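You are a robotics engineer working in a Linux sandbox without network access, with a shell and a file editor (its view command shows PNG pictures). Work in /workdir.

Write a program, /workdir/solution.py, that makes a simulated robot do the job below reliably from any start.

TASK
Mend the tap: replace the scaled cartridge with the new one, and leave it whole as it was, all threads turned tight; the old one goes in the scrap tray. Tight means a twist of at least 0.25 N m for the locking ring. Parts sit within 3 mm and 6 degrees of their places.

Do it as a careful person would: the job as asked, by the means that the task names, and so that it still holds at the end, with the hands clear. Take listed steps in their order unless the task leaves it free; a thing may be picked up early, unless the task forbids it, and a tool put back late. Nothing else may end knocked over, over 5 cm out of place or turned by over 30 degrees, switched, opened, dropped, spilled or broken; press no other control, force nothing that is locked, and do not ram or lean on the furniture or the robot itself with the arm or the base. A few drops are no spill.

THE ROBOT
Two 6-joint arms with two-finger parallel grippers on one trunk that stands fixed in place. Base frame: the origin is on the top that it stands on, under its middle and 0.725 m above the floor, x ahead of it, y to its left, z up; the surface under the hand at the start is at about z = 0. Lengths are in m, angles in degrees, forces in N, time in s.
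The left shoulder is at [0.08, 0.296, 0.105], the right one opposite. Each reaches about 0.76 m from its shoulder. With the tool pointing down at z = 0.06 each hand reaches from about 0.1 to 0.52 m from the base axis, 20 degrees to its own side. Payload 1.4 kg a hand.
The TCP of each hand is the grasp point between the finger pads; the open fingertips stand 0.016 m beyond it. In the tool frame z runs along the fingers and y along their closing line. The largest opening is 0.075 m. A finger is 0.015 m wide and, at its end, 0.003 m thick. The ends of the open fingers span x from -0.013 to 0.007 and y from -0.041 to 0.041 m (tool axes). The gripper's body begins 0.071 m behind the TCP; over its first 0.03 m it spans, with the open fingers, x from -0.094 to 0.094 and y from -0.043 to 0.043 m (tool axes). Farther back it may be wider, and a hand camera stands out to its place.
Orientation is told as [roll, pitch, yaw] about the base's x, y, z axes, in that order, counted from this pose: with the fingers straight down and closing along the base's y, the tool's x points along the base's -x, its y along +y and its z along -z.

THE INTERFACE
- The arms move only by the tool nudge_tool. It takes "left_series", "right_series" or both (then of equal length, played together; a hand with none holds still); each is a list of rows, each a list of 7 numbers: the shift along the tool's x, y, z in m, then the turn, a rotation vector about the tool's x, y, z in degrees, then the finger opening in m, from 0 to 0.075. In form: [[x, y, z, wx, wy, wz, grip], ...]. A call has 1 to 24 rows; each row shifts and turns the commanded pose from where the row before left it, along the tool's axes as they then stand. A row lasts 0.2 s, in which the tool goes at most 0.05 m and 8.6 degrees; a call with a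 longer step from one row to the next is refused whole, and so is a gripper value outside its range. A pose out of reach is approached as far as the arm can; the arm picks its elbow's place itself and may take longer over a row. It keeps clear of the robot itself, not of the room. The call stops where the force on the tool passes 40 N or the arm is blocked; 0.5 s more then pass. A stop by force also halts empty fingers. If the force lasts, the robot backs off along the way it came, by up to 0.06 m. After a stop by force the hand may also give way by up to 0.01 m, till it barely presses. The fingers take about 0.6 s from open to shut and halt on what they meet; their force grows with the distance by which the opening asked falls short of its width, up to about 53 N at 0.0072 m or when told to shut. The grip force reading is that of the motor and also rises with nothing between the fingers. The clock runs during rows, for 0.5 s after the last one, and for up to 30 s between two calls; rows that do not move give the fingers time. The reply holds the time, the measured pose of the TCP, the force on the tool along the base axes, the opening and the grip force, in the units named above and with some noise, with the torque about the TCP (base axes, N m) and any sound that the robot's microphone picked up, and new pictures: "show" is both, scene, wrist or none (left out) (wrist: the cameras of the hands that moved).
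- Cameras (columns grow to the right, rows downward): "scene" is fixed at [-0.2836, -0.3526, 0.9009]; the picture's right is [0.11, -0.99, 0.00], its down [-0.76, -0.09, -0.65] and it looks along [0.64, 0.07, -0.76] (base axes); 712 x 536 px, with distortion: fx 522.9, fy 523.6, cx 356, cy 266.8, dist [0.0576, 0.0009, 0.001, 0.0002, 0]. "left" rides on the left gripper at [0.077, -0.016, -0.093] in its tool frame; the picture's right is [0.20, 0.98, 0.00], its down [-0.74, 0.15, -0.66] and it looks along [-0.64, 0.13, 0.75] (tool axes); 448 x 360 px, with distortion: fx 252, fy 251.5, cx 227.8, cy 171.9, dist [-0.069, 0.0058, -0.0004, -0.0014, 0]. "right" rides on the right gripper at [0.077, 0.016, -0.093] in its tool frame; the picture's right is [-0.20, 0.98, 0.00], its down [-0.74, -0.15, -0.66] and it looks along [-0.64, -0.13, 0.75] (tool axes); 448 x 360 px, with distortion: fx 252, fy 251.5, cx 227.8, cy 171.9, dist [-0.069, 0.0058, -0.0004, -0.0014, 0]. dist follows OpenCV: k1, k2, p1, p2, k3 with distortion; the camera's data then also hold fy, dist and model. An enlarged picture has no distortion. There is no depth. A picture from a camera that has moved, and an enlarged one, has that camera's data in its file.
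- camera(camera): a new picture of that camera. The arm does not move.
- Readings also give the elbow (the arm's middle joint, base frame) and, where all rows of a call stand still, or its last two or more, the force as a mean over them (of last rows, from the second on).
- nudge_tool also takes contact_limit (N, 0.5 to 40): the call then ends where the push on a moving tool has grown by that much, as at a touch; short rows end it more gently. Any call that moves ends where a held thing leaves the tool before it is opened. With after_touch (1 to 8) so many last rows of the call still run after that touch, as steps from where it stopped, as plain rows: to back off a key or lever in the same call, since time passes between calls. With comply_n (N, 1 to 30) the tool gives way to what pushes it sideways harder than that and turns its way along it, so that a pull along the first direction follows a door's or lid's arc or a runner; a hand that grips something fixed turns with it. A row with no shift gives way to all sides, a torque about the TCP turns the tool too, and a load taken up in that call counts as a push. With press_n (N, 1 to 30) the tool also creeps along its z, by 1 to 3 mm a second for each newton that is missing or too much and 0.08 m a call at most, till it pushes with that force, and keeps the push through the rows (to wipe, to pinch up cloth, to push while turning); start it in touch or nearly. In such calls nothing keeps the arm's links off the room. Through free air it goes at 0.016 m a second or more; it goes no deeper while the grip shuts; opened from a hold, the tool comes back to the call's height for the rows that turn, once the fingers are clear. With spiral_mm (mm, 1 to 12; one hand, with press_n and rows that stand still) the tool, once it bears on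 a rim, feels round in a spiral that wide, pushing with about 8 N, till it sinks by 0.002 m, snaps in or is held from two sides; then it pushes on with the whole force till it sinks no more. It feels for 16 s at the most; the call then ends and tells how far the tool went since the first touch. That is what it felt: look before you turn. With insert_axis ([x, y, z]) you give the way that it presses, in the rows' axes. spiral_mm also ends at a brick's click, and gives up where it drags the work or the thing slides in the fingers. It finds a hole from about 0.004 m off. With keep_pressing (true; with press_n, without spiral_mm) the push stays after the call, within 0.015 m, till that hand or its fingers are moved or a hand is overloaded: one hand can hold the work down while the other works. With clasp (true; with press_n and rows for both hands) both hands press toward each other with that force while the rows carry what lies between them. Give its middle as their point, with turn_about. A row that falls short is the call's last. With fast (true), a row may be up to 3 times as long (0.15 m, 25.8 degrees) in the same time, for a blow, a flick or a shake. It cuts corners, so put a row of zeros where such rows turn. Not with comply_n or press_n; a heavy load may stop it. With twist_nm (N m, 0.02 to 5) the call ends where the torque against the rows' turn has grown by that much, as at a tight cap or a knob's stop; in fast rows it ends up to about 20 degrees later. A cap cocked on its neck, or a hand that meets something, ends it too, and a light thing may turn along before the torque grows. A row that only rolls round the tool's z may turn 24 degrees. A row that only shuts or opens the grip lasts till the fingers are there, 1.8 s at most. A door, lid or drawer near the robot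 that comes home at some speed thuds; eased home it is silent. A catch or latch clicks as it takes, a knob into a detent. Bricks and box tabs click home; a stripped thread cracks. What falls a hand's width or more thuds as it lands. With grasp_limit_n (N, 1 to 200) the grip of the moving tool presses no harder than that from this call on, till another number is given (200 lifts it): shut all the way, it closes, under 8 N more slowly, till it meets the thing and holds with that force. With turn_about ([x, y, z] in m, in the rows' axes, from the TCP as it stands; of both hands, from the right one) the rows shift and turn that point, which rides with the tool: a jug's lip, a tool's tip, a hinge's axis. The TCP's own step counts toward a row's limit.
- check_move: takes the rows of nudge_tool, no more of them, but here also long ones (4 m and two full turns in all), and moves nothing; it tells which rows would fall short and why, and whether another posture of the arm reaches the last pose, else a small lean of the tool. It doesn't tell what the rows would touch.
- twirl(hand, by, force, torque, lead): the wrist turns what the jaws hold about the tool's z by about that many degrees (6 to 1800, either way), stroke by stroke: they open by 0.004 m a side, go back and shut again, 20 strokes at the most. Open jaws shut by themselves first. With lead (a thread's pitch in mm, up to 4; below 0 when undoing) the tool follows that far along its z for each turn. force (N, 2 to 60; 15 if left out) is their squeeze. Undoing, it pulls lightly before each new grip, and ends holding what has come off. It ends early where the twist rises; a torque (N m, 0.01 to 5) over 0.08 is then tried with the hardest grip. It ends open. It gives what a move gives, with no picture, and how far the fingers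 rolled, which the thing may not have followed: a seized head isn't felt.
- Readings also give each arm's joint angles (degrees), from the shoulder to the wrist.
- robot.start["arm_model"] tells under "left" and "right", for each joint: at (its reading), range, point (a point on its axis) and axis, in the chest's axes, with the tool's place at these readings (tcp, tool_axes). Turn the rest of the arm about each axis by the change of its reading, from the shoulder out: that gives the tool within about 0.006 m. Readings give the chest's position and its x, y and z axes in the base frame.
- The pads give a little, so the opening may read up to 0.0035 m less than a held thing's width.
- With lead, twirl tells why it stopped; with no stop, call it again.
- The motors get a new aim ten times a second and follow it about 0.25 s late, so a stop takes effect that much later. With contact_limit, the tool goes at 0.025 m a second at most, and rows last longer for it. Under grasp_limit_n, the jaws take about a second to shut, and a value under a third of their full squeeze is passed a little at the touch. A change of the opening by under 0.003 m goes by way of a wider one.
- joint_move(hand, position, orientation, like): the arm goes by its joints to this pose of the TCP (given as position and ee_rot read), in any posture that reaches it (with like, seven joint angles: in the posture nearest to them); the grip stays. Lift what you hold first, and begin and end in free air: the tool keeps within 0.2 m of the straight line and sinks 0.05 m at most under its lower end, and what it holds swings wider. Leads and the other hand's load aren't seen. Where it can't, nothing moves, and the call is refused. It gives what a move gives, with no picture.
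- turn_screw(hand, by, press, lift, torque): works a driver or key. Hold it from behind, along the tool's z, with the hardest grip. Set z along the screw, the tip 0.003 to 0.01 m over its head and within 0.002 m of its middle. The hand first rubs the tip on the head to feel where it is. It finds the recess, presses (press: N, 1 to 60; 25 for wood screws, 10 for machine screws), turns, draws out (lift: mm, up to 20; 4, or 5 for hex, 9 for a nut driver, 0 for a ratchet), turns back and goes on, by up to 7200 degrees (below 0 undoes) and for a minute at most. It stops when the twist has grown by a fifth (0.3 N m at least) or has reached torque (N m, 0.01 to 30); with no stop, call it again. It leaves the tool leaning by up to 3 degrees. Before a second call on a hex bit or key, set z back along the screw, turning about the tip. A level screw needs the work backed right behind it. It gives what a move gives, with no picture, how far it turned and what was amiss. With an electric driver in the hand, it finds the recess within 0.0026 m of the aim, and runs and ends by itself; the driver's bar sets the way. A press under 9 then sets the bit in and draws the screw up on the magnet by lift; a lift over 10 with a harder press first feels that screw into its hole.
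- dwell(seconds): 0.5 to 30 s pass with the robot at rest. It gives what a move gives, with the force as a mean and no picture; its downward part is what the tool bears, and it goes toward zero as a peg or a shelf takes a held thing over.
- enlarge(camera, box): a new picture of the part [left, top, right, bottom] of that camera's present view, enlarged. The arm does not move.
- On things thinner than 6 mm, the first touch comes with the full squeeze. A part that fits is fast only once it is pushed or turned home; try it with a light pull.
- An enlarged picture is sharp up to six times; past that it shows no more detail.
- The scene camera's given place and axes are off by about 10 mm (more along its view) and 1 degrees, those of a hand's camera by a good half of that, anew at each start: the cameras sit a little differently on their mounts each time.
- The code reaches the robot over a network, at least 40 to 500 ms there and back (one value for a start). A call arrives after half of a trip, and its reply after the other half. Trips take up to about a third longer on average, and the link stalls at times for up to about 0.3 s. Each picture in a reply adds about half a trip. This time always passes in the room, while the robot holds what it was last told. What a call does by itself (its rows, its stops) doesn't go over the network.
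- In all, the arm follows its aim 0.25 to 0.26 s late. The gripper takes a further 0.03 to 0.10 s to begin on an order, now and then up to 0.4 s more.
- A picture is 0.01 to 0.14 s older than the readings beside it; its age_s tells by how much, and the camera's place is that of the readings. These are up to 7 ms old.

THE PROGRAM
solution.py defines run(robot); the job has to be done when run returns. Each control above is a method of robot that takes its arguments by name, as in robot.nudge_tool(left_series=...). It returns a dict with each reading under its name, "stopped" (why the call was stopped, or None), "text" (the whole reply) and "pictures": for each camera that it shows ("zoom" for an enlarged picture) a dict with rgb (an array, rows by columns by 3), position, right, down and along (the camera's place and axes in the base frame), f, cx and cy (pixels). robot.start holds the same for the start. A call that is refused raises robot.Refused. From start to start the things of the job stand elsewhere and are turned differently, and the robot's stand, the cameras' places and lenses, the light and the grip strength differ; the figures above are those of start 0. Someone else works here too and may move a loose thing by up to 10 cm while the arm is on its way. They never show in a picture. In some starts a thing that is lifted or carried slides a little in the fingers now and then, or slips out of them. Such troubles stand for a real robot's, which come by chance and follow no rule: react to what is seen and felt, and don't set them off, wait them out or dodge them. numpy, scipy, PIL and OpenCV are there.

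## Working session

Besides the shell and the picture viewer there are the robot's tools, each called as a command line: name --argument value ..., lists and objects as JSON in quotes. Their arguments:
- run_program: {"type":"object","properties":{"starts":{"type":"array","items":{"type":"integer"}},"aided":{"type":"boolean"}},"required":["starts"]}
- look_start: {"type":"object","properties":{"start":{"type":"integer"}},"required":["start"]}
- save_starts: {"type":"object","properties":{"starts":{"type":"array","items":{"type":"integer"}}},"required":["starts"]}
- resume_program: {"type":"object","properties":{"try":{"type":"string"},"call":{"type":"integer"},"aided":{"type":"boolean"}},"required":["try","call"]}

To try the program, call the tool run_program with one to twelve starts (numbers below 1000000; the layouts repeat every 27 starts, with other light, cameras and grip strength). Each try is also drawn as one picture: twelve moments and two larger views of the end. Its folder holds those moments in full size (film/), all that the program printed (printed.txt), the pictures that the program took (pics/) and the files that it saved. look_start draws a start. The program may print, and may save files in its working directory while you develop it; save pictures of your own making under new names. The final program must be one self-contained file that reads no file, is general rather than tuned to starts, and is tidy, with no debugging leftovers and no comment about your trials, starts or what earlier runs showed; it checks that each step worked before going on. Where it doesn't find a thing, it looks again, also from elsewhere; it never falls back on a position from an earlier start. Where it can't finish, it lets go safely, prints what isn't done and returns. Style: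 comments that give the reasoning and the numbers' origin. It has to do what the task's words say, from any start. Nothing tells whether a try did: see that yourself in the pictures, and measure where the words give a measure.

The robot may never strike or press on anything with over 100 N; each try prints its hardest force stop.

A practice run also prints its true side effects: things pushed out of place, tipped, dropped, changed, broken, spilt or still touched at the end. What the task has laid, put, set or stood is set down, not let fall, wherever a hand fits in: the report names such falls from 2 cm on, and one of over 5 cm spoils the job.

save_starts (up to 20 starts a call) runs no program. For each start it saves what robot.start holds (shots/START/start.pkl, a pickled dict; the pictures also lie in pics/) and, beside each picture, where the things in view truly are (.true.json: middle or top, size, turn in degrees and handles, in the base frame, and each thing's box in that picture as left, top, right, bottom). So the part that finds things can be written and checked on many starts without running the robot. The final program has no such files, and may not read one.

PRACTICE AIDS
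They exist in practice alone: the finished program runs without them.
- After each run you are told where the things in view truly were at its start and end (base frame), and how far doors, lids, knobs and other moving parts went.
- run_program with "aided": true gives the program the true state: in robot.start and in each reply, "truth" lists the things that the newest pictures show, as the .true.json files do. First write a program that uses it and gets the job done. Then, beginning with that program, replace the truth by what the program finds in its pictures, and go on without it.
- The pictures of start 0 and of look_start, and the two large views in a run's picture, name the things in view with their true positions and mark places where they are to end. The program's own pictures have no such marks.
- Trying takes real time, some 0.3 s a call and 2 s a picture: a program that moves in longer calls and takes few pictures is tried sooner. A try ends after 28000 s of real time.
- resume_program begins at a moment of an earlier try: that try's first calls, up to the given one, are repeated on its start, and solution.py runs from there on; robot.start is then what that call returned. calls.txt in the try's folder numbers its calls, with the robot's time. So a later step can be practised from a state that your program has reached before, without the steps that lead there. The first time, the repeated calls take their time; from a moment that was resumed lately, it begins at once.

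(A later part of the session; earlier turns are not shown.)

```bash
cd /workdir && cat dev/s1_base.py dev/s2_fit.py
```

```text
"""Mend a mixer tap: strip it, scrap the scaled cartridge, fit the new one and rebuild it.

The order is the leaflet's: handle, cover dome, locking ring and cartridge come off, and go
back the other way round. The arm nearest to the tap does the work; the other one only
passes on what the first cannot reach.

The arm's readings are wrong by millimetres and degrees, but they are steady. So nothing is
aimed by them alone: a hand's camera measures both the held part and its seat, and the hand
moves by the difference. Poses are 4 x 4 matrices in the base frame, lengths are in metres
and angles in degrees. The sizes of the parts were measured from enlarged pictures.
"""
from collections import Counter
from contextlib import suppress
from copy import copy
from itertools import islice, product

import cv2
import numpy as np
from numpy.linalg import inv as inverse
from scipy import ndimage
from scipy.spatial.transform import Rotation

MM = 0.001
UP = np.array([0.0, 0.0, 1.0])
HANGING = np.diag([-1.0, 1.0, -1.0])  # the tool's axes at roll = pitch = yaw = 0


class Trouble(Exception):
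    """A step has gone wrong."""


# ---------------------------------------------------------------------------- geometry

def frame(axes=np.eye(3), at=(0, 0, 0)):
    pose = np.eye(4)
    pose[:3, :3], pose[:3, 3] = axes, at
    return pose


def shift(x=0.0, y=0.0, z=0.0):
    return frame(at=(x, y, z))


def turn(x=0.0, y=0.0, z=0.0):
    """The pose of a turn by this rotation vector."""
    return frame(Rotation.from_rotvec([x, y, z], degrees=True).as_matrix())


def about(point, turned):
    """The same turn, made about a point."""
    return shift(*point) @ turned @ shift(*-point)


def apply(pose, points):
    return np.asarray(points) @ pose[:3, :3].T + pose[:3, 3]


def place(pose):
    return pose[:3, 3]


def angles(pose):
    """The rotation vector of a pose."""
    return Rotation.from_matrix(pose[:3, :3]).as_rotvec(degrees=True)


def length(vector):
    return np.linalg.norm(vector, axis=-1)


def unit(vector):
    return vector / length(vector)[..., None]


def apart(a, b):
    """The distance between points as seen from above."""
    return length(np.asarray(a)[..., :2] - np.asarray(b)[..., :2])


def heading(vector):
    return np.degrees(np.arctan2(vector[1], vector[0]))


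def tilt(pose):
    return np.degrees(np.arccos(np.clip(pose[2, 2], -1, 1)))


def upright(pose):
    """The same pose, stood straight on the table."""
    return shift(*place(pose)[:2]) @ turn(z=heading(pose[:3, 0]))


def compass(count):
    """Level unit vectors, evenly spread."""
    angle = np.arange(count) * 2 * np.pi / count
    return np.stack([np.cos(angle), np.sin(angle), 0 * angle], 1)


def lattice(spans, cell):
    """Offsets that fill a box of these half sizes."""
    steps = [np.arange(-round(span / cell), round(span / cell) + 1) * cell for span in spans]
    return np.stack(np.meshgrid(*steps, indexing="ij"), -1).reshape(-1, 3)


def grid(centre, half, cell, z=0.0):
    """A square of points on a level plane: x grows with the row and y with the column."""
    steps = np.arange(-round(half / cell), round(half / cell) + 1) * cell
    return np.stack(np.meshgrid(centre[0] + steps, centre[1] + steps, [z], indexing="ij"), -1)[:, :, 0]


# ---------------------------------------------------------------------------- pictures

def sample(image, pixels):
    pixels = pixels.astype(np.float32)
    return cv2.remap(image, pixels[..., 0], pixels[..., 1], cv2.INTER_LINEAR, borderMode=cv2.BORDER_REPLICATE)


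class View:
    """A picture with the pose and the lens of its camera."""

    def __init__(self, picture, wood=None):
        self.rgb = picture["rgb"].astype(np.float32)
        self.size = np.array(self.rgb.shape[1::-1])
        self.focal = np.array([picture["f"], picture.get("fy", picture["f"])])
        self.centre = np.array([picture["cx"], picture["cy"]])
        self.dist = np.array(picture.get("dist", np.zeros(5)), float)
        axes = np.array([picture["right"], picture["down"], picture["along"]]).T
        self.pose = frame(Rotation.from_matrix(axes).as_matrix(), picture["position"])
        self.hidden = np.zeros(self.rgb.shape[:2], np.uint8)
        # Logarithms of red and blue over green do not change with brightness, and a colour
        # cast only adds to them. Taking off the table's own values removes the cast.
        red, green, blue = np.moveaxis(cv2.GaussianBlur(self.rgb, (0, 0), 0.7) + 4, -1, 0)
        tint = np.stack([np.log(red / green), np.log(blue / green)], -1)
        self.wood = self.wood_tint(tint) if wood is None else wood
        self.tint = tint - self.wood
        self.fields = {}

    @staticmethod
    def wood_tint(tint):
        """The table's tint: the warmest that covers much of the picture.

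        Under a neutral light it is (0.23, -0.27), and the floor's is paler. A cast, of up to 0.2, adds
        to one value what it takes from the other; the tray and the brass lie far off that line.
        """
        near = tint[np.abs(tint.sum(-1) + 0.04) < 0.17]
        warmth = near[:, 0] - near[:, 1]
        return np.median(near[warmth > np.percentile(warmth, 95) - 0.15], 0)

    @property
    def eye(self):
        return place(self.pose)

    def pixels(self, points):
        local = apply(inverse(self.pose), points)
        flat = local[..., :2] / np.maximum(local[..., 2:], 1e-3)
        if self.dist.any():
            (x, y), (k1, k2, p1, p2, k3) = np.moveaxis(flat, -1, 0), self.dist
            r2 = np.minimum(x * x + y * y, 4)  # far outside the picture the lens model folds back
            k = 1 + r2 * (k1 + r2 * (k2 + r2 * k3))
            flat = np.stack([x * k + 2 * p1 * x * y + p2 * (r2 + 2 * x * x),
                             y * k + p1 * (r2 + 2 * y * y) + 2 * p2 * x * y], -1)
        return flat * self.focal + self.centre

    def scale(self, point):
        """Pixels per metre at a point."""
        return self.focal[0] / max(apply(inverse(self.pose), point)[2], 0.02)

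    def shows(self, pixels, margin=0):
        inside = np.all((pixels >= margin) & (pixels <= self.size - 1 - margin), -1)
        column, row = np.moveaxis(np.clip(pixels, 0, self.size - 1).round().astype(int), -1, 0)
        return inside & (self.hidden[row, column] == 0)

    def hull(self, points):
        return cv2.convexHull(np.clip(self.pixels(points), -9999, 9999).round().astype(np.int32))

    def hide(self, points):
        """Rule out what lies within the outline of these points, and a millimetre round it."""
        outline = self.hull(points)
        cv2.fillPoly(self.hidden, [outline], 1)
        cv2.polylines(self.hidden, [outline], True, 1, int(2 * MM * self.scale(points.mean(0))) + 3)
        self.fields.clear()

    def colour(self, name):
        """How surely, from 0 to 1, each pixel has this colour.

        Against the table's, the tint of the plate is (-0.48, 0.53), of the new cartridge
        (-0.62, 0.64), of white or grey (-0.23, 0.27), of the tray (0.75, 0.1) and of brass
        (0, -0.6). Each ramp lies between its colour and the nearest other one.
        """
        u, v = np.moveaxis(self.tint, -1, 0)
        ramp = {"wood": lambda: (0.17 - np.hypot(u, v - 0.02)) / 0.05,
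                "blue": lambda: ((v - u) / 2 - 0.38) / 0.07,
                "red": lambda: np.minimum(u - 0.17, v + 0.15) / 0.08,
                "brass": lambda: (-0.2 - v) / 0.1,
                "ground": lambda: np.maximum(self.colour("wood"), self.colour("red"))}[name]()
        return np.clip(ramp, 0, 1).astype(np.float32)

    def from_above(self, image, points):
        """The values of an image at a grid of points; 0 where the picture does not show them."""
        pixels = self.pixels(points)
        return sample(image, pixels) * self.shows(pixels)

    def ground_is(self, colour, spot, radius):
        """Whether the ground round a spot has this colour, as far as the picture shows it."""
        cells = grid(spot, radius, 0.003, spot[2])
        seen = self.shows(self.pixels(cells)) & (apart(cells, spot) < radius)
        return seen.sum() < 30 or self.from_above(self.colour(colour), cells)[seen].mean() > 0.8

    def contrast(self, kind):
        """An image that rises where an edge of this kind is crossed outward."""
        red, green, blue = np.moveaxis(self.rgb, -1, 0)
        return {"blue": lambda: red - blue,
                "not blue": lambda: blue - red,
                "red": lambda: (green + blue) / 2 - red,
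                "brass": lambda: blue - (red + green) / 2,
                "ground": lambda: 40 * self.colour("ground"),
                "dark": lambda: self.rgb.mean(2),
                "bright": lambda: -self.rgb.mean(2),
                "any": lambda: self.rgb / np.float32(3 ** 0.5)}[kind]()

    def edge_field(self, kind, blur):
        """Vectors of about unit length that cross the edges of this kind, smeared over some pixels.

        Edges of either sense have their angle doubled, which makes both senses alike. Wood and
        noise, with slopes of under 3 grey levels a pixel, hardly count.
        """
        if (kind, blur) not in self.fields:
            image = np.atleast_3d(self.contrast(kind))
            dx, dy = (ndimage.gaussian_filter(image, (1, 1, 0), order=order) for order in ((0, 1, 0), (1, 0, 0)))
            power = (dx * dx + dy * dy).sum(2) + 3 ** 2
            if kind == "any":
                field = np.dstack([(dx * dx - dy * dy).sum(2) / power, 2 * (dx * dy).sum(2) / power])
            else:
                field = np.dstack([dx, dy]) / np.sqrt(power)[..., None]
            field[self.hidden > 0] = 0
            field = cv2.GaussianBlur(field, (0, 0), blur) * np.float32(np.hypot(1, blur / 1.5))
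            field[[0, -1]] = field[:, [0, -1]] = 0  # so that it is zero outside the picture too
            self.fields[kind, blur] = field
        return self.fields[kind, blur]


# ---------------------------------------------------------------------------- outlines
# An outline is a function of the camera's place, in the thing's own frame, and gives a list
# of Edges. Its sizes are in millimetres.

class Edges:
    """Points on an edge, with the edge's direction and its outward side at each."""

    def __init__(self, points, along, outward, kind, seen=True):
        self.points, self.kind = points, kind
        self.along = np.broadcast_to(along, points.shape)
        self.outward = np.broadcast_to(outward, points.shape)
        self.seen = np.broadcast_to(seen, len(points)).copy()


def corner(eye, points, out, face, kind, bevel=0.0, sharp=False):
    """Where an upright wall meets a level face that looks up (1) or down (-1).

    A sharp corner shows if either of the two is in sight. Any other one shows only against
    the background, where the rays graze it.
    """
    along, diagonal = np.cross(UP, out), out + face * UP
    rays = eye - points + bevel * diagonal
    normals = unit(np.cross(rays, along))
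    normals *= np.sign((normals * diagonal).sum(1))[:, None]
    wall, lid = (rays * out).sum(1) > 0, rays[:, 2] * face > 0
    return Edges(eye - rays + bevel * normals, along, normals, kind, wall | lid if sharp else wall ^ lid)


def side(eye, start, end, low, high, bevel, kind, count):
    """The upper and the lower edge of a slab's side, which runs anticlockwise from start to end."""
    points = np.linspace([*start, 0], [*end, 0], count + 2)[1:-1]
    out = np.cross(unit(points[-1] - points[0]), UP)
    return [corner(eye, points + UP * z, out, face, kind, bevel) for z, face in ((low, -1), (high, 1))]


def rim(eye, radius, z, face, kind, count, bevel=0.0, sharp=False, at=(0, 0)):
    """The upper (1) or lower (-1) rim of an upright cylinder."""
    out = compass(count)
    return corner(eye, out * radius + [*at, z], out, face, kind, bevel, sharp)


def circle(eye, radius, z, face, kind, count, at=(0, 0)):
    """A circle on a level face: a hole, a dot or the foot of a neck."""
    out = compass(count)
    return Edges(out * radius + [*at, z], np.cross(UP, out), out, kind, (eye[2] - z) * face > 0)


def flanks(eye, radius, low, high, kind, count):
    """The two straight edges of an upright cylinder."""
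    distance = length(eye[:2])
    angle = np.arctan2(eye[1], eye[0]) + np.arccos(min(1, radius / distance)) * np.repeat([-1, 1], count)
    out = np.stack([np.cos(angle), np.sin(angle), 0 * angle], 1)
    heights = np.tile(np.linspace(low, high, count), 2)
    return Edges(out * radius + np.outer(heights, UP), UP, out, kind, distance > radius)


def behind_post(edges, eye, radius, low, high):
    """Mark as unseen what an upright cylinder on the axis hides."""
    for edge in edges:
        points, ray = edge.points, eye - edge.points
        span = np.sort((np.array([low, high]) - points[:, 2:]) / (ray[:, 2:] + 1e-9), 1)
        first, last = np.maximum(span[:, 0], 0), np.minimum(span[:, 1], 1)
        nearest = -(points[:, :2] * ray[:, :2]).sum(1) / (length(ray[:, :2]) ** 2 + 1e-9)
        gap = length((points + np.clip(nearest, first, last)[:, None] * ray)[:, :2])
        edge.seen &= (first >= last) | (gap > radius)
    return edges


def behind_box(edges, eye, low, high):
    """Mark as unseen what a box with these corners hides."""
    for edge in edges:
        span = np.sort((np.array([low, high])[:, None] - edge.points) / (eye - edge.points + 1e-9), 0)
        edge.seen &= np.maximum(span[0].max(1), 0) >= np.minimum(span[1].min(1), 1)
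    return edges


def placed(outline, eye, pose):
    """The edges of a thing that has this pose on another."""
    axes, at = pose[:3, :3], place(pose) / MM
    return [Edges(edge.points @ axes.T + at, edge.along @ axes.T, edge.outward @ axes.T, edge.kind, edge.seen)
            for edge in outline((eye - at) @ axes)]


def stem_outline(eye):
    return [flanks(eye, 4.42, 48, 63, "any", 6), rim(eye, 4.42, 65.8, 1, "any", 16, 2.5)]


def neck_outline(eye):
    neck = [rim(eye, 12, 46, 1, "bright", 32, 1.1), flanks(eye, 12, 41, 44, "bright", 2)]
    return behind_post(neck, eye, 5.5, 46.1, 67) + behind_post(stem_outline(eye), eye, 11.5, 36, 45.5)


def cartridge_outline(eye, body, collar, foot):
    edges = [rim(eye, 17.5, foot, -1, body, 48), flanks(eye, 17.5, 9, 33, body, 10),
             rim(eye, 17.5, 35.4, 1, body, 48, 1.1), circle(eye, 12, 35.4, 1, collar, 32)]
    behind_post(behind_post(edges, eye, 11.9, 35.5, 47), eye, 5.5, 46, 67)
    return edges + behind_post(neck_outline(eye), eye, 17.5, 0, 35)


def new_cartridge_outline(eye):
    return cartridge_outline(eye, "blue", "not blue", 7.35)  # the blue begins over a white foot


def old_cartridge_outline(eye):
    return cartridge_outline(eye, "any", "bright", 0)


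def bore_outline(eye, radius, depth):
    """A cup as seen from below: its bore, and through that the hole in its top."""
    hole = circle(eye, 13, depth, -1, "any", 32)
    hole.seen &= apart(hole.points + (eye - hole.points) * depth / (depth - eye[2] + 1e-9), (0, 0)) < radius - 1
    return [circle(eye, radius, 0, -1, "any", 40), hole]
< truncated lines 354-539 >
...ffsets[where]) @ guesses[which]
        fits.append(fit(view, outline, pose, play, 1.5 * cell, frame(axes[:3, :3], place(pose))))
    return max(fits, key=merit)


# ---------------------------------------------------------------------------- the parts

def around(pose, radius, height):
    """Points on a cylinder that stands at this pose."""
    foot = compass(24) * radius
    return apply(pose, np.vstack([foot, foot + UP * height]))


def swing(hold):
    """The angle from the fingers to the held part's axis; 0 when it is held from straight above."""
    return np.copysign(180 - tilt(hold), hold[0, 2])


def endwise(hold):
    """Whether the fingers close on the part's foot and top, and not on its sides."""
    return abs(hold[1, 2]) > 0.7


class Part:
    """A part of the tap. Its frame is at the middle of its foot; sizes are given in millimetres.

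    posts: upright cylinders (y, radius, low, high) that together hold it, the gripped one first.
    grip: the TCP's height over the foot, such that the fingertips, 16 mm lower, stay clear of
    the table, the spout and the thread. seat: the foot's height on the tap. entry: the foot's height
    where the part begins to be guided. falls: the tilts at which it can lie when toppled.
    covers: cylinders (radius, low, high) that hide or confuse its edges when it is on the tap.
    closeup: the outline for when it is at or between the fingers, if that is another one.
    """

    def __init__(self, name, outline, posts, grip, seat, entry, falls, covers, closeup=None):
        self.name, self.outline, self.closeup = name, outline, closeup or outline
        self.falls, self.covers = falls, covers
        self.grip, self.seat, self.entry = grip * MM, seat * MM, entry * MM
        self.blocks = [around(shift(0, y, low), radius, high - low) for y, radius, low, high in np.array(posts) * MM]
        self.points, self.middle = np.vstack(self.blocks), self.blocks[0].mean(0)
        self.radius, self.height = posts[0][1] * MM, self.points[:, 2].max()

    def width(self, hold):
        """The width between the pads. Only a cartridge's stem lies more than 50 mm over a part's foot."""
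        return self.height if endwise(hold) else 0.009 if inverse(hold)[2, 3] > 0.05 else 2 * self.radius

    def seated_outline(self, eye):
        edges = self.outline(eye)
        for cover in self.covers:
            behind_post(edges, eye, *cover)
        return edges

    def resting(self, turned, spot):
        """The pose in which the part, turned so, rests on the table with its middle over a spot."""
        lowest = apply(turned, self.points)[:, 2].min()
        return shift(*spot - [*apply(turned, self.middle)[:2], lowest]) @ turned

    def turns(self, tilts):
        """The ways in which it can be turned at these tilts, as far as they look different."""
        if self is not HANDLE:
            return [turn(z=yaw) @ turn(y=angle) for angle in tilts for yaw in range(0, 360, 15 if angle % 180 else 360)]
        # On its side the handle rolls 8 degrees, until the lever's edge lies on the table too.
        return [turn(z=yaw) @ turn(y=angle) @ turn(z=8 * np.sin(np.radians(angle)))
                for angle in tilts for yaw in range(0, 360, 6)]


CARTRIDGE = dict(posts=[(0, 17.5, 0, 36), (0, 12, 36, 46), (0, 4.5, 46, 66)], grip=41, seat=42, entry=62,
                 falls=[90], covers=[(22, -50, 20)])
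OLD = Part("scaled cartridge", old_cartridge_outline, **CARTRIDGE)
NEW = Part("new cartridge", new_cartridge_outline, **CARTRIDGE)
RING = Part("locking ring", ring_outline, [(0, 25, 0, 26)], grip=22, seat=53.8, entry=67,
            falls=[90, 180], covers=[(12.5, 0, 34), (5.5, 0, 54)])
DOME = Part("cover dome", dome_outline, [(0, 28.5, 0, 36)], grip=24, seat=52.8, entry=82,
            falls=[90, 180], covers=[(29.5, -50, 1), (13.5, 0, 36), (5.5, 0, 56)])
HANDLE = Part("handle", handle_outline, [(0, 22, 0, 26)] + [(y, 14, 16, 26) for y in (-33, -50, -67)],
              grip=22, seat=89, entry=108, falls=[90, -90, 180], covers=[], closeup=handle_closeup)


def tap_outline(stack, doubtful=None):
    """The outline of the tap with parts on it at these poses; a doubtful one only hides."""
    def outline(eye):
        edges = plate_outline(eye)
        if DOME not in stack:
            edges.append(circle(eye, 28, 52, 1, "brass", 64))
            behind_post(edges, eye, 22, 53, 63)  # the thread
        for part, pose in stack.items():
            behind_post(edges, eye, part.radius / MM + 2, pose[2, 3] / MM, (pose[2, 3] + part.height) / MM + 2)
        if HANDLE in stack:
            behind_box(edges, eye, (-14, -81, 104), (14, 0, 117))
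        # A feature high on the axis pins down the tilt far better than the flat plate does.
        top = HANDLE if HANDLE in stack else next(iter(stack), doubtful)
        if top is not doubtful:
            shown = handle_outline if top is HANDLE else stem_outline if RING in stack else neck_outline
            edges += placed(shown, eye, stack[top])
        return edges
    return outline


# ---------------------------------------------------------------------------- searching

def peaks(score, spacing, least, count):
    """The cells of the highest local maxima."""
    cells = np.argwhere((score >= ndimage.maximum_filter(score, spacing)) & (score > least))
    return [tuple(cell) for cell in sorted(cells, key=lambda cell: -score[tuple(cell)])[:count]]


TABLE_CELL = 0.005
TABLE = grid((0.25, 0), 0.85, TABLE_CELL)  # all that the arms can reach


def blue_spots(view):
    """Places on the table with something blue. The leaflet's drawings have no wood round them."""
    blue, wood = (view.from_above(view.colour(name), TABLE + UP * 0.01) for name in ("blue", "wood"))
    blue, wood = ndimage.gaussian_filter(blue, 2.0), ndimage.uniform_filter(wood, 25)
    return [TABLE[cell] for cell in peaks(blue * (wood > 0.15), 9, 0.12, 5)]


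def odd_spots(view):
    """Places with a small patch that is unlike the table or the tray round it."""
    ground = view.colour("ground")
    odd, ground = (view.from_above(image, TABLE + UP * 0.02) for image in (1 - ground, ground))
    patch = ndimage.gaussian_filter(odd, 2.0) - ndimage.uniform_filter(odd, 19)
    return [TABLE[cell] for cell in peaks(patch * (ndimage.uniform_filter(ground, 19) > 0.4), 9, 0.1, 30)]


def guess_tap(view, near):
    """Where about this place the plate's shape best matches the blue; it may be half a turn off."""
    cell = 0.002
    area = grid(near, 0.16, cell, 0.005)
    image = view.from_above(view.colour("blue") - 0.5 * view.colour("wood"), area).astype(np.float32)
    spots = grid((0, 0), 0.084, cell).reshape(-1, 3)
    best = (-np.inf, None)
    for yaw in range(0, 360, 6):
        local = apply(turn(z=-yaw), spots) / MM
        x, y = np.abs(local[:, :2]).T
        outside = np.minimum(np.maximum(x - 45, y - 45), np.maximum(x - 67, y - 12))
        # Chrome mirrors both blue and wood, so what lies behind the tap tells nothing.
        marks = [Edges(local + UP * 5, UP, UP, "blue", outside < 14)]
        eye = apply(turn(z=-yaw), view.eye - near) / MM
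        behind_box(behind_post(marks, eye, 29, 0, 110), eye, (-15, -100, 20), (15, 0, 116))
        pattern = (np.where(outside < 0, 1, -0.5) * marks[0].seen).reshape(-1, int(len(spots) ** 0.5))
        score = cv2.matchTemplate(image, pattern.astype(np.float32), cv2.TM_CCORR) / np.abs(pattern).sum() ** 0.5
        row, column = np.array(np.unravel_index(np.argmax(score), score.shape)) + len(pattern) // 2
        if score.max() > best[0]:
            best = (score.max(), shift(*area[row, column, :2]) @ turn(z=yaw))
    return best[1]


def measure_tap(view, guess, stack):
    """Fit the whole tap to a rough guess. Returns its pose, or None if the picture does not bear it out."""
    fits = []
    for flip in (0, 180):  # the plate is alike both ways round: the handle decides
        guesses = [guess @ turn(z=flip + yaw) for yaw in (-8, 0, 8)]
        pose = seek(view, tap_outline(stack, HANDLE), guesses, (0.018, 0.018, 0), [0.012] * 3 + [3, 3, 6], cell=0.003)[0]
        fits.append(fit(view, tap_outline(stack), pose, [0.004] * 3 + [1.5] * 3, 0.004))
    support = [count - count * (1 / share - 1) if count else 0 for _, share, count in fits]  # hits less misses
    pose, share, count = fits[np.argmax(support)]
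    return pose if share > 0.5 and count > 50 and np.ptp(support) > 20 else None


def has_colour(view, part, pose, least=0.25):
    """Tell the parts of like shape apart: only the ring is brass and only the new cartridge blue."""
    inside = np.vstack([part.middle + (part.blocks[0] - part.middle) * size for size in (0.6, 0.85)])
    name, owner = ("blue", NEW) if part in (OLD, NEW) else ("brass", RING)
    share = sample(view.colour(name), view.pixels(apply(pose, inside))[None]).mean()
    return share > least if part is owner else share < 0.25


def edge_on(view, pose):
    """Whether neither end of a round part shows. It is then little more than two parallel lines."""
    return abs(unit(place(pose) - view.eye) @ pose[:3, 2]) < 0.27


def stands_out(view, part, pose, least):
    """Whether the table or the tray shows round at least this share of a part, but not all through it.

    Even chrome mirrors the table over less than two thirds of itself.
    """
    inside = np.zeros_like(view.hidden)
    for block in part.blocks:
        cv2.fillConvexPoly(inside, view.hull(apply(pose, block)), 1)
    distance, ground = ndimage.distance_transform_edt(1 - inside) / view.scale(place(pose)), view.colour("ground")
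    beside = (distance > 0.001) & (distance < 0.005) & (view.hidden == 0)
    return beside.any() and ground[beside].mean() > least and ground[inside > 0].mean() < 0.7


# Shares of an outline that lie on edges. A part in plain view gets 0.6 to 0.95, but chrome
# that mirrors the table as little as 0.35.
SURE, LIKELY = 0.47, 0.33


def measure_loose(view, part, spot, level):
    """Fit a part that stands or lies on the table near a spot. Returns its pose and its share on edges, or 0."""
    def on_ground(eye):  # what chrome mirrors can drown its edges, but it is seldom the table's colour
        edges = part.outline(eye)
        return edges + [Edges(edge.points, edge.along, edge.outward, "ground", edge.seen) for edge in edges]

    def best(tilts, outline=on_ground, slack=2.5):
        guesses = [part.resting(level @ turned, spot) for turned in part.turns(tilts)]
        span = 0.052 if part is HANDLE else 0.04  # the spot may be on the lever, or on a cartridge's neck
        pose = seek(view, outline, guesses, (span, span, 0), [0.008] * 3 + [slack, slack, 8], level, 0.004)[0]
        # The table's height, by the readings, is uncertain too: that moves the part along the line of sight.
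        guesses = [shift(*unit(place(pose) - view.eye) * depth) @ pose for depth in (0, -0.008, 0.008, -0.016, 0.016)]
        return seek(view, part.outline, guesses, (0.002, 0.002, 0), [0.005] * 3 + [0.8 * slack] * 2 + [4], view.pose)

    found = best([0])
    if found[1] < 0.8 or found[2] < 60:  # a good fit to a small piece of the outline proves little
        toppled = best(part.falls)
        found = toppled if merit(toppled) > 1.3 * merit(found) else found
    if part in (RING, DOME) and 0.2 < found[1] < 0.6:  # a cup may have come to rest on something
        leaning = max((best([angle], part.outline, 7) for angle in (26, 154)), key=merit)
        found = leaning if leaning[1] > 0.65 and merit(leaning) > 1.5 * merit(found) else found
    pose, share, count = found
    # The leaflet and the robot are full of parallel lines; a true part may be at the table's edge, though.
    ground = 0.85 if share < SURE else 0.72 if edge_on(view, pose) else 0.45
    if count <= 30 or not has_colour(view, part, pose) or not stands_out(view, part, pose, ground):
        return pose, 0.0
    # The size tells the distance to 15 mm; the table's height, by the readings, lies between -5 and 7.
    ray, foot = place(pose) - view.eye, apply(pose, part.points)[:, 2].min()
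    return shift(*ray / ray[2] * (np.clip(foot, -0.005, 0.007) - foot)) @ pose, share


def measure_seated(view, part, tap):
    """The pose of a part on the tap's axis, or None. Without it, the tap's edges match a third of its outline."""
    yaws = range(-12, 13, 4) if part is HANDLE else (0,)
    guesses = [tap @ shift(z=part.seat + 0.012) @ turn(z=yaw) for yaw in yaws]
    pose, share, count = seek(view, part.seated_outline, guesses, (0, 0, 0.016),
                              [0.0006, 0.0006, 0.003, 0.7, 0.7, 4], tap)
    return pose if share > 0.45 and count > 20 and has_colour(view, part, pose) else None


def measure_askew(view, part, tap):
    """The pose of a hollow part that has fallen onto the stem, or None. The bare thread passes for half a ring."""
    guesses = [tap @ shift(z=part.entry) @ turn(*axis * angle) @ turned
               for axis in compass(12) for angle in (10, 26, 42) for turned in part.turns([0])[::2]]
    pose, share, count = seek(view, part.seated_outline, guesses, (0.012, 0.012, 0.018),
                              [0.003] * 3 + [6] * 3, tap, 0.003)
    return pose if share > 0.5 and count > 20 and has_colour(view, part, pose, 0.65) else None


def measure_perched(view, part, tap):
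    """The pose of a cartridge that has fallen onto the tap, or None. The tap's own edges match up to 0.54 of it."""
    fits = []
    # The height of its middle, and its tilts: on the thread, on the body, on the spout and on the plate.
    for height, tilts in ((92, (0, 22, 45)), (83, (0, 22, 45, 68)), (70, (68, 90, 112)), (39, (0, 18)), (24, (80, 100))):
        if height == 39:  # from here on it is beside the body, whose rim would draw the outline
            view.hide(around(tap @ shift(z=0.02), 0.028, 0.04))
        span = 0.04 if height > 80 else 0.072
        for angle in tilts:
            guesses = [tap @ shift(z=height * MM) @ turned @ shift(z=-part.height / 2) for turned in part.turns([angle])]
            fits.append(seek(view, part.outline, guesses, (span, span, 0), [0.004, 0.004, 0.008, 7, 7, 7], tap, 0.004))
    pose, share, count = max(fits, key=merit)
    return pose if share > 0.56 and count > 50 and has_colour(view, part, pose) else None


def measure_tray(view):
    """The middle of the largest red patch with wood beside it, and which share of the tray that is."""
    area = TABLE + UP * 0.015
    red, wood = (view.from_above(view.colour(name), area) > 0.5 for name in ("red", "wood"))
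    beside_wood = ndimage.uniform_filter(wood * 1.0, 9) > 0.3
    labels, count = ndimage.label(ndimage.binary_propagation(red & beside_wood, mask=ndimage.binary_closing(red)))
    if not count:
        return None, 0.0
    patch = area[labels == 1 + np.argmax(np.bincount(labels.ravel())[1:])][:, :2].astype(np.float32)
    middle, _, _ = cv2.minAreaRect(patch)
    return np.array([*middle, 0.0]), cv2.contourArea(cv2.convexHull(patch)) / (0.13 * 0.11)
```

```bash
cd /workdir && sed -n 112,305p dev/s2_fit.py
```

```text
    hole = circle(eye, 13, depth, -1, "any", 32)
    hole.seen &= apart(hole.points + (eye - hole.points) * depth / (depth - eye[2] + 1e-9), (0, 0)) < radius - 1
    return [circle(eye, radius, 0, -1, "any", 40), hole]


def ring_outline(eye):
    return [rim(eye, 25, 26, 1, "any", 64, sharp=True), rim(eye, 25, 0, -1, "any", 64, sharp=True),
            flanks(eye, 25, 2, 23, "any", 6), circle(eye, 13, 26, 1, "any", 40), *bore_outline(eye, 22.65, 23.4)]


def dome_outline(eye):
    return [rim(eye, 28.5, 33.15, 1, "any", 64, 4.15), rim(eye, 28.5, 0, -1, "any", 64, sharp=True),
            flanks(eye, 28.5, 2, 29, "any", 6), circle(eye, 13, 35.4, 1, "any", 40), *bore_outline(eye, 25.9, 32)]


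LEVER = (-13, -79, 16), (13, -14, 26)  # the corners of a box round the handle's lever


def handle_outline(eye):
    """The hub with its bore, the lever along -y, and the blue and the red dot on it."""
    hub = [rim(eye, 21.35, 24.8, 1, "any", 64, 1.5), rim(eye, 22, 0, -1, "any", 32, sharp=True),
           circle(eye, 6.7, 0, -1, "any", 24)]
    if abs(eye[2] - 13) < 0.4 * length(eye):  # the flanks mirror the table, but from the side little else shows
        hub.append(flanks(eye, 22, 2, 23, "any", 12))
    edges = behind_box(hub, eye, *LEVER)
    corners = [(-10.8, -26), (-10.8, -77.85), (10.8, -77.85), (10.8, -26)]
    for start, end, count in zip(corners, corners[1:], (14, 6, 14)):
        edges += behind_post(side(eye, start, end, 17.3, 25.5, 3, "any", count), eye, 22, 0, 25)
    return edges + [circle(eye, 3, 25.9, 1, kind, 16, (x, -62.85)) for x, kind in ((5, "blue"), (-5, "red"))]


def handle_closeup(eye):
    """The handle with the faint lines that show from above: the foot, the flanks and the borders of its flat top.

    Close up, the bare outline can settle on these, and the handle then seems up to 13 mm farther than it is.
    """
    hub = [rim(eye, 22, 0, -1, "any", 32, sharp=True), flanks(eye, 22, 2, 23, "any", 10)]
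    top = [Edges(np.linspace([x, -28, 25.6], [x, -73, 25.6], 10), [0, 1, 0], [np.sign(x), 0, 0], "any")
           for x in (-8.2, 8.2)]
    faint = behind_box(hub, eye, *LEVER) + top + [circle(eye, 19.2, 26, 1, "any", 48)]
    return handle_outline(eye) + (faint if eye[2] > 0.55 * length(eye) else [])


def plate_outline(eye):
    """The blue plate, its two lugs along x and their bolts, as far as the tap's body leaves them in view."""
    edges = []
    for sign in (1, -1):
        for start, end, top, count in (((45, -45), (45, -14), 6, 10), ((45, 14), (45, 45), 6, 10),
                                       ((45, 45), (-45, 45), 6, 30), ((49, -12.15), (67.45, -12.15), 3.8, 7),
                                       ((67.45, -12.15), (67.45, 12.15), 3.8, 8), ((67.45, 12.15), (49, 12.15), 3.8, 7)):
            edges += side(eye, sign * np.array(start), sign * np.array(end), 0, top, 1.3, "blue", count)
        edges.append(rim(eye, 4.5, 6.8, 1, "bright", 12, at=(sign * 57.3, 0)))
    behind_box(edges, eye, (-43, -43, 0), (43, 43, 6))
    behind_box(edges, eye, (-19, -103, 18), (19, 0, 54))  # the spout
    return behind_post(edges, eye, 32, 0, 62)


# One finger, going round from its inner root over the tip to its outer root; y counts from the pad.
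FINGER = np.array([[-26.2, 0.4, -10.5], [-5.1, -0.1, 13.4], [5.6, 0.2, 14.2],
                   [6.5, 2.6, 13.9], [6.6, 7.5, -13.5], [6.7, 19.9, -43.6]])


def fingers_outline(eye, opening):
    edges = []
    for sign in (-1, 1):
        corners = (FINGER + [0, opening / MM / 2, 0]) * [1, sign, 1]
        for start, end, count in zip(corners, corners[1:], (14, 5, 2, 10, 10)):
            points, along = np.linspace(start, end, count + 2)[1:-1], unit(end - start)
            edges.append(Edges(points, along, unit(-sign * np.cross(points - eye, along)), "dark"))
    return edges


def finger_points(opening):
    """The corners of the two fingers up to their roots, in the tool's frame."""
    corners = np.vstack([FINGER, [[7, 35, -70], [-40, 0, -45]]]) * MM + [0, opening / 2, 0]
    return corners, corners * [1, -1, 1]


# The gripper's body, as the robot's description gives it, in points too close for the stem to pass between.
BODY = np.array([[x, y, z] for x in np.linspace(-0.094, 0.094, 21) for y in np.linspace(-0.043, 0.043, 10)
                 for z in (-0.071, -0.086, -0.101) if z == -0.071 or abs(x) == 0.094 or abs(y) == 0.043])


def hand_points(opening):
    """Points on the fingers and on the gripper's body, in the tool's frame."""
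    fingers = finger_points(opening)
    midway = [(corners + np.roll(corners, 1, 0))[[1, 4, 5]] / 2 for corners in fingers]
    return np.vstack([*fingers, *midway, BODY])


# ---------------------------------------------------------------------------- fitting

def project(view, outline, pose):
    """For each kind of edge: its points that are in sight, their pixels and their outward normals."""
    edges = outline(apply(inverse(pose), view.eye) / MM)
    for kind in sorted({edge.kind for edge in edges if edge.seen.any()}):
        points, along, outward = (MM * np.concatenate([getattr(edge, name)[edge.seen] for edge in edges
                                                       if edge.kind == kind])
                                  for name in ("points", "along", "outward"))
        pixels, ahead, outside = (view.pixels(apply(pose, points + 0.1 * step)) for step in (0, along, outward))
        normals = unit(ahead - pixels + 1e-9)[:, ::-1] * [1, -1]
        yield kind, points, pixels, normals * np.sign((normals * (outside - pixels)).sum(1))[:, None]


def nearest_rise(image, pixels, normals, reach):
    """How far along each normal the image rises most, near ones preferred, and how steeply."""
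    steps = np.arange(-np.ceil(reach) - 4, np.ceil(reach) + 5)
    lines = pixels[:, None] + steps[None, :, None] * normals[:, None]
    across = (normals[:, ::-1] * [1, -1])[:, None]
    profile = sum(sample(image, lines + k * across) for k in (-1.5, 0, 1.5)) / 3
    slope = ndimage.gaussian_filter1d(profile, 1.0, axis=1, order=1)
    if slope.ndim == 3:
        slope = length(slope)
    worth = slope * np.exp(-0.5 * (steps / (1.2 * reach)) ** 2) * (np.abs(steps) <= reach)
    worth *= slope >= ndimage.maximum_filter1d(slope, 3, axis=1)
    line, best = np.arange(len(pixels)), np.clip(np.argmax(worth, 1), 1, len(steps) - 2)
    before, peak, after = (slope[line, best + k] for k in (-1, 0, 1))
    between = np.clip(0.5 * (before - after) / np.minimum(before - 2 * peak + after, -1e-6), -1, 1)
    return steps[best] + between, worth[line, best]


def slide(view, outline, pose, offsets, cell):
    """How well an outline matches the picture at each of these offsets."""
    blur = max(1, round(0.6 * cell * view.scale(place(pose))))
    score, count = np.zeros(len(offsets)), 0
    for kind, points, pixels, normals in project(view, outline, pose):
        if kind == "any":
            x, y = normals.T
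            normals = np.stack([x * x - y * y, 2 * x * y], 1)
        field = sample(view.edge_field(kind, blur), view.pixels(apply(pose, points) + offsets[:, None]))
        score += np.minimum((field * normals).sum(2), 1).sum(1)
        count += len(points)
    return score / np.sqrt(count + 1)


def fit(view, outline, guess, play, reach=0.005, pivot=None):
    """Move an outline onto the edges in a picture.

    play is how far the guess may be off along and about the axes of the pivot (its own, if
    none is given). Returns the pose, and which share and number of the points in sight lie
    on an edge of the picture.
    """
    pivot = guess if pivot is None else pivot
    play, change = np.array(play, float), np.zeros(6)
    scale = view.scale(place(guess))

    def posed(change):
        step = change * play
        return pivot @ shift(*step[:3]) @ turn(*step[3:]) @ inverse(pivot) @ guess

    def misses(change):
        return ((view.pixels(apply(posed(change), points)) - targets) * normals).sum(1)

    for search in np.clip(np.geomspace(reach, 0.0007, 6) * scale, 1.5, 60):
        found = []
        for kind, points, pixels, normals in project(view, outline, posed(change)):
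            offset, slope = nearest_rise(view.contrast(kind), pixels, normals, search)
            # The cameras' grain gives slopes of up to 1.5 grey levels a pixel.
            weight = np.clip((slope - 1.5) / 3, 0, 1)
            keep = view.shows(pixels, 3)
            found.append([item[keep] for item in (points, pixels + offset[:, None] * normals, normals, weight)])
        points, targets, normals, weights = (np.concatenate(item) for item in zip(*found))
        if len(points) < 12:
            return guess, 0.0, 0
        for tolerance in np.maximum(0.5, search * np.array([0.6, 0.6, 0.25, 0.25, 0.25])):
            miss = misses(change)
            slopes = np.stack([(misses(change + 1e-3 * axis) - miss) / 1e-3 for axis in np.eye(6)], 1)
            # Wrong edges fade out; neighbouring points err alike, so four count as one.
            weight = weights / (1 + (miss / tolerance) ** 2) ** 2 / tolerance ** 2 / 4
            change -= np.linalg.solve(slopes.T @ (weight[:, None] * slopes) + np.eye(6),
                                      slopes.T @ (weight * miss) + change)
    matched = (np.abs(misses(change)) < max(0.7, 0.0003 * scale)) & (weights > 0)
    return posed(change), matched.mean(), matched.sum()


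def merit(result):
    """Of two fits the better one has the larger share of its points on edges, and more of them."""
    _, share, count = result
    return share ** 2 * count


def seek(view, outline, guesses, spans, play, axes=np.eye(4), cell=0.002):
    """Slide each guess through a box with these axes, fit from the best places, and return the best fit."""
    offsets = lattice(spans, cell) @ axes[:3, :3].T
    scores, fits = np.array([slide(view, outline, guess, offsets, cell) for guess in guesses]), []
    while len(fits) < 6 and np.isfinite(scores).any():  # mirror images in the chrome make false optima
        which, where = np.unravel_index(np.argmax(scores), scores.shape)
        scores[which, length(offsets - offsets[where]) < 1.5 * cell] = -np.inf
        pose = shift(*offsets[where]) @ guesses[which]
        fits.append(fit(view, outline, pose, play, 1.5 * cell, frame(axes[:3, :3], place(pose))))
    return max(fits, key=merit)


# ---------------------------------------------------------------------------- the parts
```

```bash
cd /workdir && cat dev/s3_arm.py
```

```text
# ---------------------------------------------------------------------------- the robot

WIDE_OPEN = 0.075
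HIGH = 0.165  # the TCP's height on the way: a held part passes 25 mm over whatever stands on the table


class Camera:
    """One of the robot's cameras."""

    def __init__(self, robot, name):
        self.robot, self.name = robot, name
        self.wide = View(robot.start["pictures"][name])

    def shoot(self, box=None):
        """A new picture; with a box, an enlarged one of that part of the view."""
        if box is None:
            return View(self.robot.camera(camera=self.name)["pictures"][self.name])
        reply = self.robot.enlarge(camera=self.name, box=[int(round(edge)) for edge in box])
        return View(reply["pictures"]["zoom"], self.wide.wood)

    def look(self):
        self.wide = self.shoot()
        return self.wide

    def level(self, point):
        """How a thing that stands upright at a point is turned, by this camera's readings."""
        return np.eye(4)

    def levelled(self):
        """The last wide picture, with the camera's pose righted as far as its error is known."""
        return self.wide

    def zoom(self, points):
        """An enlarged picture that holds these points, as far as the camera sees them."""
        size = self.wide.size
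        pixels = np.clip(self.wide.pixels(points), 0, size)
        low, high = pixels.min(0), pixels.max(0)
        half = size / 2 * np.clip(((high - low) / size).max(), 1 / 6, 1)  # sharp up to six times
        middle = np.clip((low + high) / 2, half, size - half)
        return self.shoot([*(middle - half), *(middle + half)])


class Arm(Camera):
    """An arm with its hand and the camera on it."""

    def __init__(self, robot, name):
        super().__init__(robot, name)
        self.reply = robot.start
        self.opening = WIDE_OPEN  # as ordered
        self.held = None          # the part between the fingers,
        self.hold = None          # its pose in the tool's frame,
        self.grasped = None       # and the opening at which they met it
        self.snapped = False      # whether a snap fit was heard to take, and not to pop off again
        self.inward = 1 if name == "right" else -1  # the sense of a swing toward the other arm
        self.read_pose()
        self.sag = np.zeros(3)    # the tilt of what is upright, by the readings at a bearing of 0
        self.mount = self.given_mount = inverse(self.pose) @ self.wide.pose  # the camera's pose on the tool
        self.calibrated = False
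        model, joints = robot.start["arm_model"][name], [0, 1, 3, 4, 5, 6]  # the third one is a dummy
        chest = np.array(robot.start["chest position"])
        self.rest, self.limits = np.array(model["at"])[joints], np.array(model["range"])[joints]
        self.pivots, self.axes = np.array(model["point"])[joints] + chest, unit(np.array(model["axis"])[joints])
        self.rest_pose = frame(Rotation.from_matrix(np.array(model["tool_axes"]).T).as_matrix(), model["tcp"] + chest)
        self.base = self.pivots[0] * [1, 1, 0]

    # ---- seeing

    def read_pose(self):
        axes = Rotation.from_euler("xyz", self.reply[self.name + "_ee_rot"], degrees=True).as_matrix()
        self.pose = frame(axes @ HANGING, self.reply[self.name + "_position"])

    @property
    def width(self):
        return self.reply[self.name + "_opening"]

    @property
    def idle(self):
        """Whether the arm has not moved yet."""
        return self.reply is self.robot.start

    def shoot(self, box=None):
        for _ in range(3):
            view = super().shoot(box)
            if length(angles(inverse(view.pose) @ self.pose @ self.given_mount)) < 0.7:
                break
            self.play([self.row()] * 3)  # it has moved since the last reading: a stretched arm sways for a while
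        view.pose = self.pose @ self.mount
        if self.calibrated:
            for finger in finger_points(self.width):
                view.hide(apply(self.pose, finger))
        return view

    def zoom(self, points):
        self.wide.pose = self.pose @ self.mount
        return super().zoom(points)

    def note_level(self, upright):
        """Learn the arm's sag from the measured pose of an upright thing. It swings round with the arm."""
        self.sag = apply(turn(z=-heading(place(upright) - self.base)), np.degrees(np.cross(UP, upright[:3, 2])))

    def level(self, point):
        return turn(*apply(turn(z=heading(point - self.base)), self.sag))

    def levelled(self):
        view = copy(self.wide)
        view.pose = about(place(self.pose), inverse(self.level(place(self.pose)))) @ view.pose
        return view

    def mask_held(self, view):
        if self.held:
            for block in self.held.blocks:
                view.hide(apply(self.pose @ self.hold, block))
        return view

    def calibrate(self):
        """Find where the camera truly sits, some 6 mm off its given place, from the open fingers."""
        if self.calibrated:
            return
        view = self.shoot([100, 90, 348, 290])  # where the fingers show
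        view.pose = self.given_mount

        def outline(eye):
            return fingers_outline(eye, self.width)

        guesses = [shift(*view.pose[:3, 2] * depth) for depth in np.arange(-4, 5) * 0.007]
        tool, share, _ = seek(view, outline, guesses, (0.016, 0.016, 0), [0.004, 0.004, 0.006, 0.6, 0.6, 0.6], view.pose)
        if share > 0.75:
            self.mount, self.calibrated = inverse(tool) @ self.given_mount, True

    # ---- reach

    def reaches(self, pose):
        """Whether the joints can take this pose with 2 degrees to spare, by damped Newton steps."""
        joints = self.rest.astype(float)
        joints[[0, 5]] = self.polar(pose)[[0, 5]] * [self.inward, -self.inward]  # the arms are mirror images
        for _ in range(30):
            chain, pivots, axes = np.eye(4), [], []
            for pivot, axis, angle in zip(self.pivots, self.axes, joints - self.rest):
                pivots.append(apply(chain, pivot))
                axes.append(chain[:3, :3] @ axis)
                chain = chain @ about(pivot, turn(*axis * angle))
            tool = chain @ self.rest_pose
            error = np.r_[place(pose) - place(tool), 0.2 * np.radians(angles(pose @ inverse(tool)))]
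            if length(error) < 1e-4:
                return bool(np.all((joints > self.limits[:, 0] + 2) & (joints < self.limits[:, 1] - 2)))
            slopes = np.hstack([np.cross(axes, place(tool) - pivots), 0.2 * np.array(axes)])
            step = np.degrees(np.linalg.solve(slopes @ slopes.T + 1e-5 * np.eye(6), slopes @ error))
            joints += step * min(1, 20 / np.abs(step).max())
        return False

    def polar(self, pose):
        """Bearing, radius and height from the arm's base; then outward lean, side lean and roll."""
        offset = place(pose) - self.base
        bearing = heading(offset)
        axes = (turn(z=-bearing) @ pose)[:3, :3] @ HANGING
        pitch, lean, roll = Rotation.from_matrix(axes).as_euler("YXZ", degrees=True)
        return np.array([bearing, length(offset[:2]), offset[2], -pitch, lean, roll])

    def from_polar(self, bearing, radius, z, outward, lean=0.0, roll=0.0):
        return (shift(*self.base) @ turn(z=bearing) @ shift(radius, 0, z)
                @ turn(y=-outward) @ turn(x=lean) @ turn(z=roll) @ frame(HANGING))

    def leaned(self, pose, point=None):
        """The pose, leaned outward about a point as little as brings it in reach: pointing
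        straight down, the hand gets no higher than 0.16 and no farther than 0.45."""
        point = place(pose) if point is None else point
        axis = np.cross(unit((place(pose) - self.base) * [1, 1, 0]), UP)
        for angle in [0, 1, 2, 3, *range(5, 60, 3)]:
            tried = about(point, turn(*axis * angle)) @ pose
            if self.reaches(tried):
                return tried
        return pose

    def above(self, pose):
        """The pose at the height of travel over another; that high, the hand keeps 0.125 from the arm's base."""
        bearing, radius, z, outward, _, roll = self.polar(pose)
        return self.leaned(self.from_polar(bearing, max(radius, 0.125), max(z, HIGH), max(outward, 10), 0, roll))

    def route(self, start, goal):
        """Poses that lead up, in, round, out and down."""
        first, last = self.polar(self.above(start)), self.polar(self.above(goal))
        inner = min(first, last, key=lambda end: end[1])[1:5]
        if abs(last[0] - first[0]) > 15 or abs(last[5] - first[5]) > 40:
            inner = [np.clip(inner[0], 0.18, 0.25), HIGH, 12, 0]  # farther out, a swing could brush the leaflet
        stations = [self.polar(start), first, *(np.r_[end[0], inner, end[5]] for end in (first, last)),
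                    last, self.polar(goal)]
        poses = []
        for a, b in zip(stations, stations[1:]):
            pace = (np.abs(b - a) / [8, 0.04, 0.04, 8, 8, 8]).max()
            pace = max(pace, abs(b[0] + b[5] - a[0] - a[5]) / 8)
            poses += [self.from_polar(*step) for step in np.linspace(a, b, int(pace + 0.9) + 1)[1:]]
        return poses

    def free(self, poses):
        """Whether the robot would let the hand follow these poses without meeting its own body."""
        kept = [pose for k, pose in enumerate(poses) if k % 3 == 0 or k >= len(poses) - 10][-24:]
        try:
            return "short" not in self.robot.check_move(**{self.name + "_series": self.rows(kept, 9, 999)})["text"]
        except self.robot.Refused:
            return False

    # ---- moving

    def rows(self, poses, step, spin):
        """Rows that lead from the present pose through these, in steps of at most this size."""
        rows, now = [], self.pose
        for pose in poses:
            origin, change = now, inverse(now) @ pose
            count = max(1, int(np.ceil(max(length(place(change)) / step, length(angles(change)) / spin))))
            for share in np.arange(1, count + 1) / count:
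                then = origin @ shift(*place(change) * share) @ turn(*angles(change) * share)
                rows.append(self.row(*place(inverse(now) @ then), *angles(inverse(now) @ then)))
                now = then
        return rows

    def row(self, x=0, y=0, z=0, wx=0, wy=0, wz=0):
        return [float(value) for value in (x, y, z, wx, wy, wz, self.opening)]

    def play(self, rows, **options):
        """Run rows. Returns whether a limit given among the options stopped them."""
        for first in range(0, len(rows), 24):
            self.reply = self.robot.nudge_tool(**{self.name + "_series": rows[first:first + 24]}, **options)
            self.read_pose()
            self.snapped = (self.snapped or "snap" in self.reply["text"]) and "pop" not in self.reply["text"]
            # The pads give 3.5 mm at most.
            if self.held and (abs(self.width - self.grasped) > 0.004 or "left the tool" in self.reply["text"]):
                raise Trouble(f"the {self.held.name} slipped")
            if self.reply["stopped"]:
                if "contact_limit" in options or "twist_nm" in options:
                    return True
                raise Trouble(f"the {self.name} hand was stopped: {self.reply['stopped']}")
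        return False

    def move(self, poses, step=0.045, **options):
        return self.play(self.rows(poses, step, 8.5), **options)

    def settle(self, goal, tolerance=0.001, tries=3, step=0.02):
        """Go to a pose; whether that took a move. Friction leaves the hand short, so order the rest anew."""
        for done in range(tries):
            miss = inverse(self.pose) @ goal
            if length(place(miss)) < tolerance and length(angles(miss)) < 800 * tolerance:
                return done > 0
            self.move([goal], step)
        return True

    def rise(self, step, point, pace=0.008):
        """Go up by a step: straight at first, then leaning about a point as far as the reach requires."""
        goal = self.leaned(shift(*step) @ self.pose, point + step)
        self.move([shift(*step * 0.6) @ self.pose, goal], pace)
        self.settle(goal, 0.005, 1)

    def travel(self, goal):
        self.move(self.route(self.pose, goal) or [goal])
        if length(place(self.pose) - place(goal)) > 0.025:
            self.move([goal])
        if length(place(self.pose) - place(goal)) > 0.025:
            raise Trouble(f"the {self.name} hand cannot get to where it is needed")

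    def press(self, direction, depth, force):
        """Go along a direction until the hand stalls against something; whether it did."""
        line, stalled = self.pose, False
        while not stalled and (place(self.pose) - place(line)) @ direction < depth:
            before = place(self.pose) @ direction
            ahead = before - place(line) @ direction + (force + 10) * MM  # the arm gives about 1 mm a newton
            self.move([shift(*direction * ahead) @ line], 0.004, contact_limit=force)
            # A stop alone proves nothing, for the joints' friction shows in the force too.
            stalled = place(self.pose) @ direction - before < 0.0012
        return stalled

    def open(self, opening):
        self.held, self.opening = None, min(opening, WIDE_OPEN)
        self.play([self.row()])

    def close(self, part, pose, force=30):
        """Shut the fingers on a part that stands at this pose."""
        hold = inverse(self.pose) @ pose
        self.opening = 0.0
        self.play([self.row()], grasp_limit_n=force)
        if abs(self.width - part.width(hold) + 0.001) > 0.004:
            self.open(part.width(hold) + 0.016)
            raise Trouble(f"the fingers did not close on the {part.name}")
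        # The pads centre the part between them and turn it square to them.
        axis = hold[:3, 2]
        hold = turn(*np.degrees(np.cross(axis, unit(axis * ([0, 1, 0] if endwise(hold) else [1, 0, 1]))))) @ hold
        self.held, self.hold, self.grasped = part, shift(y=-apply(hold, part.middle)[1]) @ hold, self.width

    def still_holds(self, least):
        """After a slip, let the fingers close on what is left; whether that is at least this wide."""
        part, self.held = self.held, None
        for _ in range(2):
            with suppress(Trouble):  # the robot stops the call if the part leaves the fingers only now
                self.play([self.row()] * 3)
        if self.width > least:
            self.held, self.grasped = part, self.width
        return self.held is not None
```

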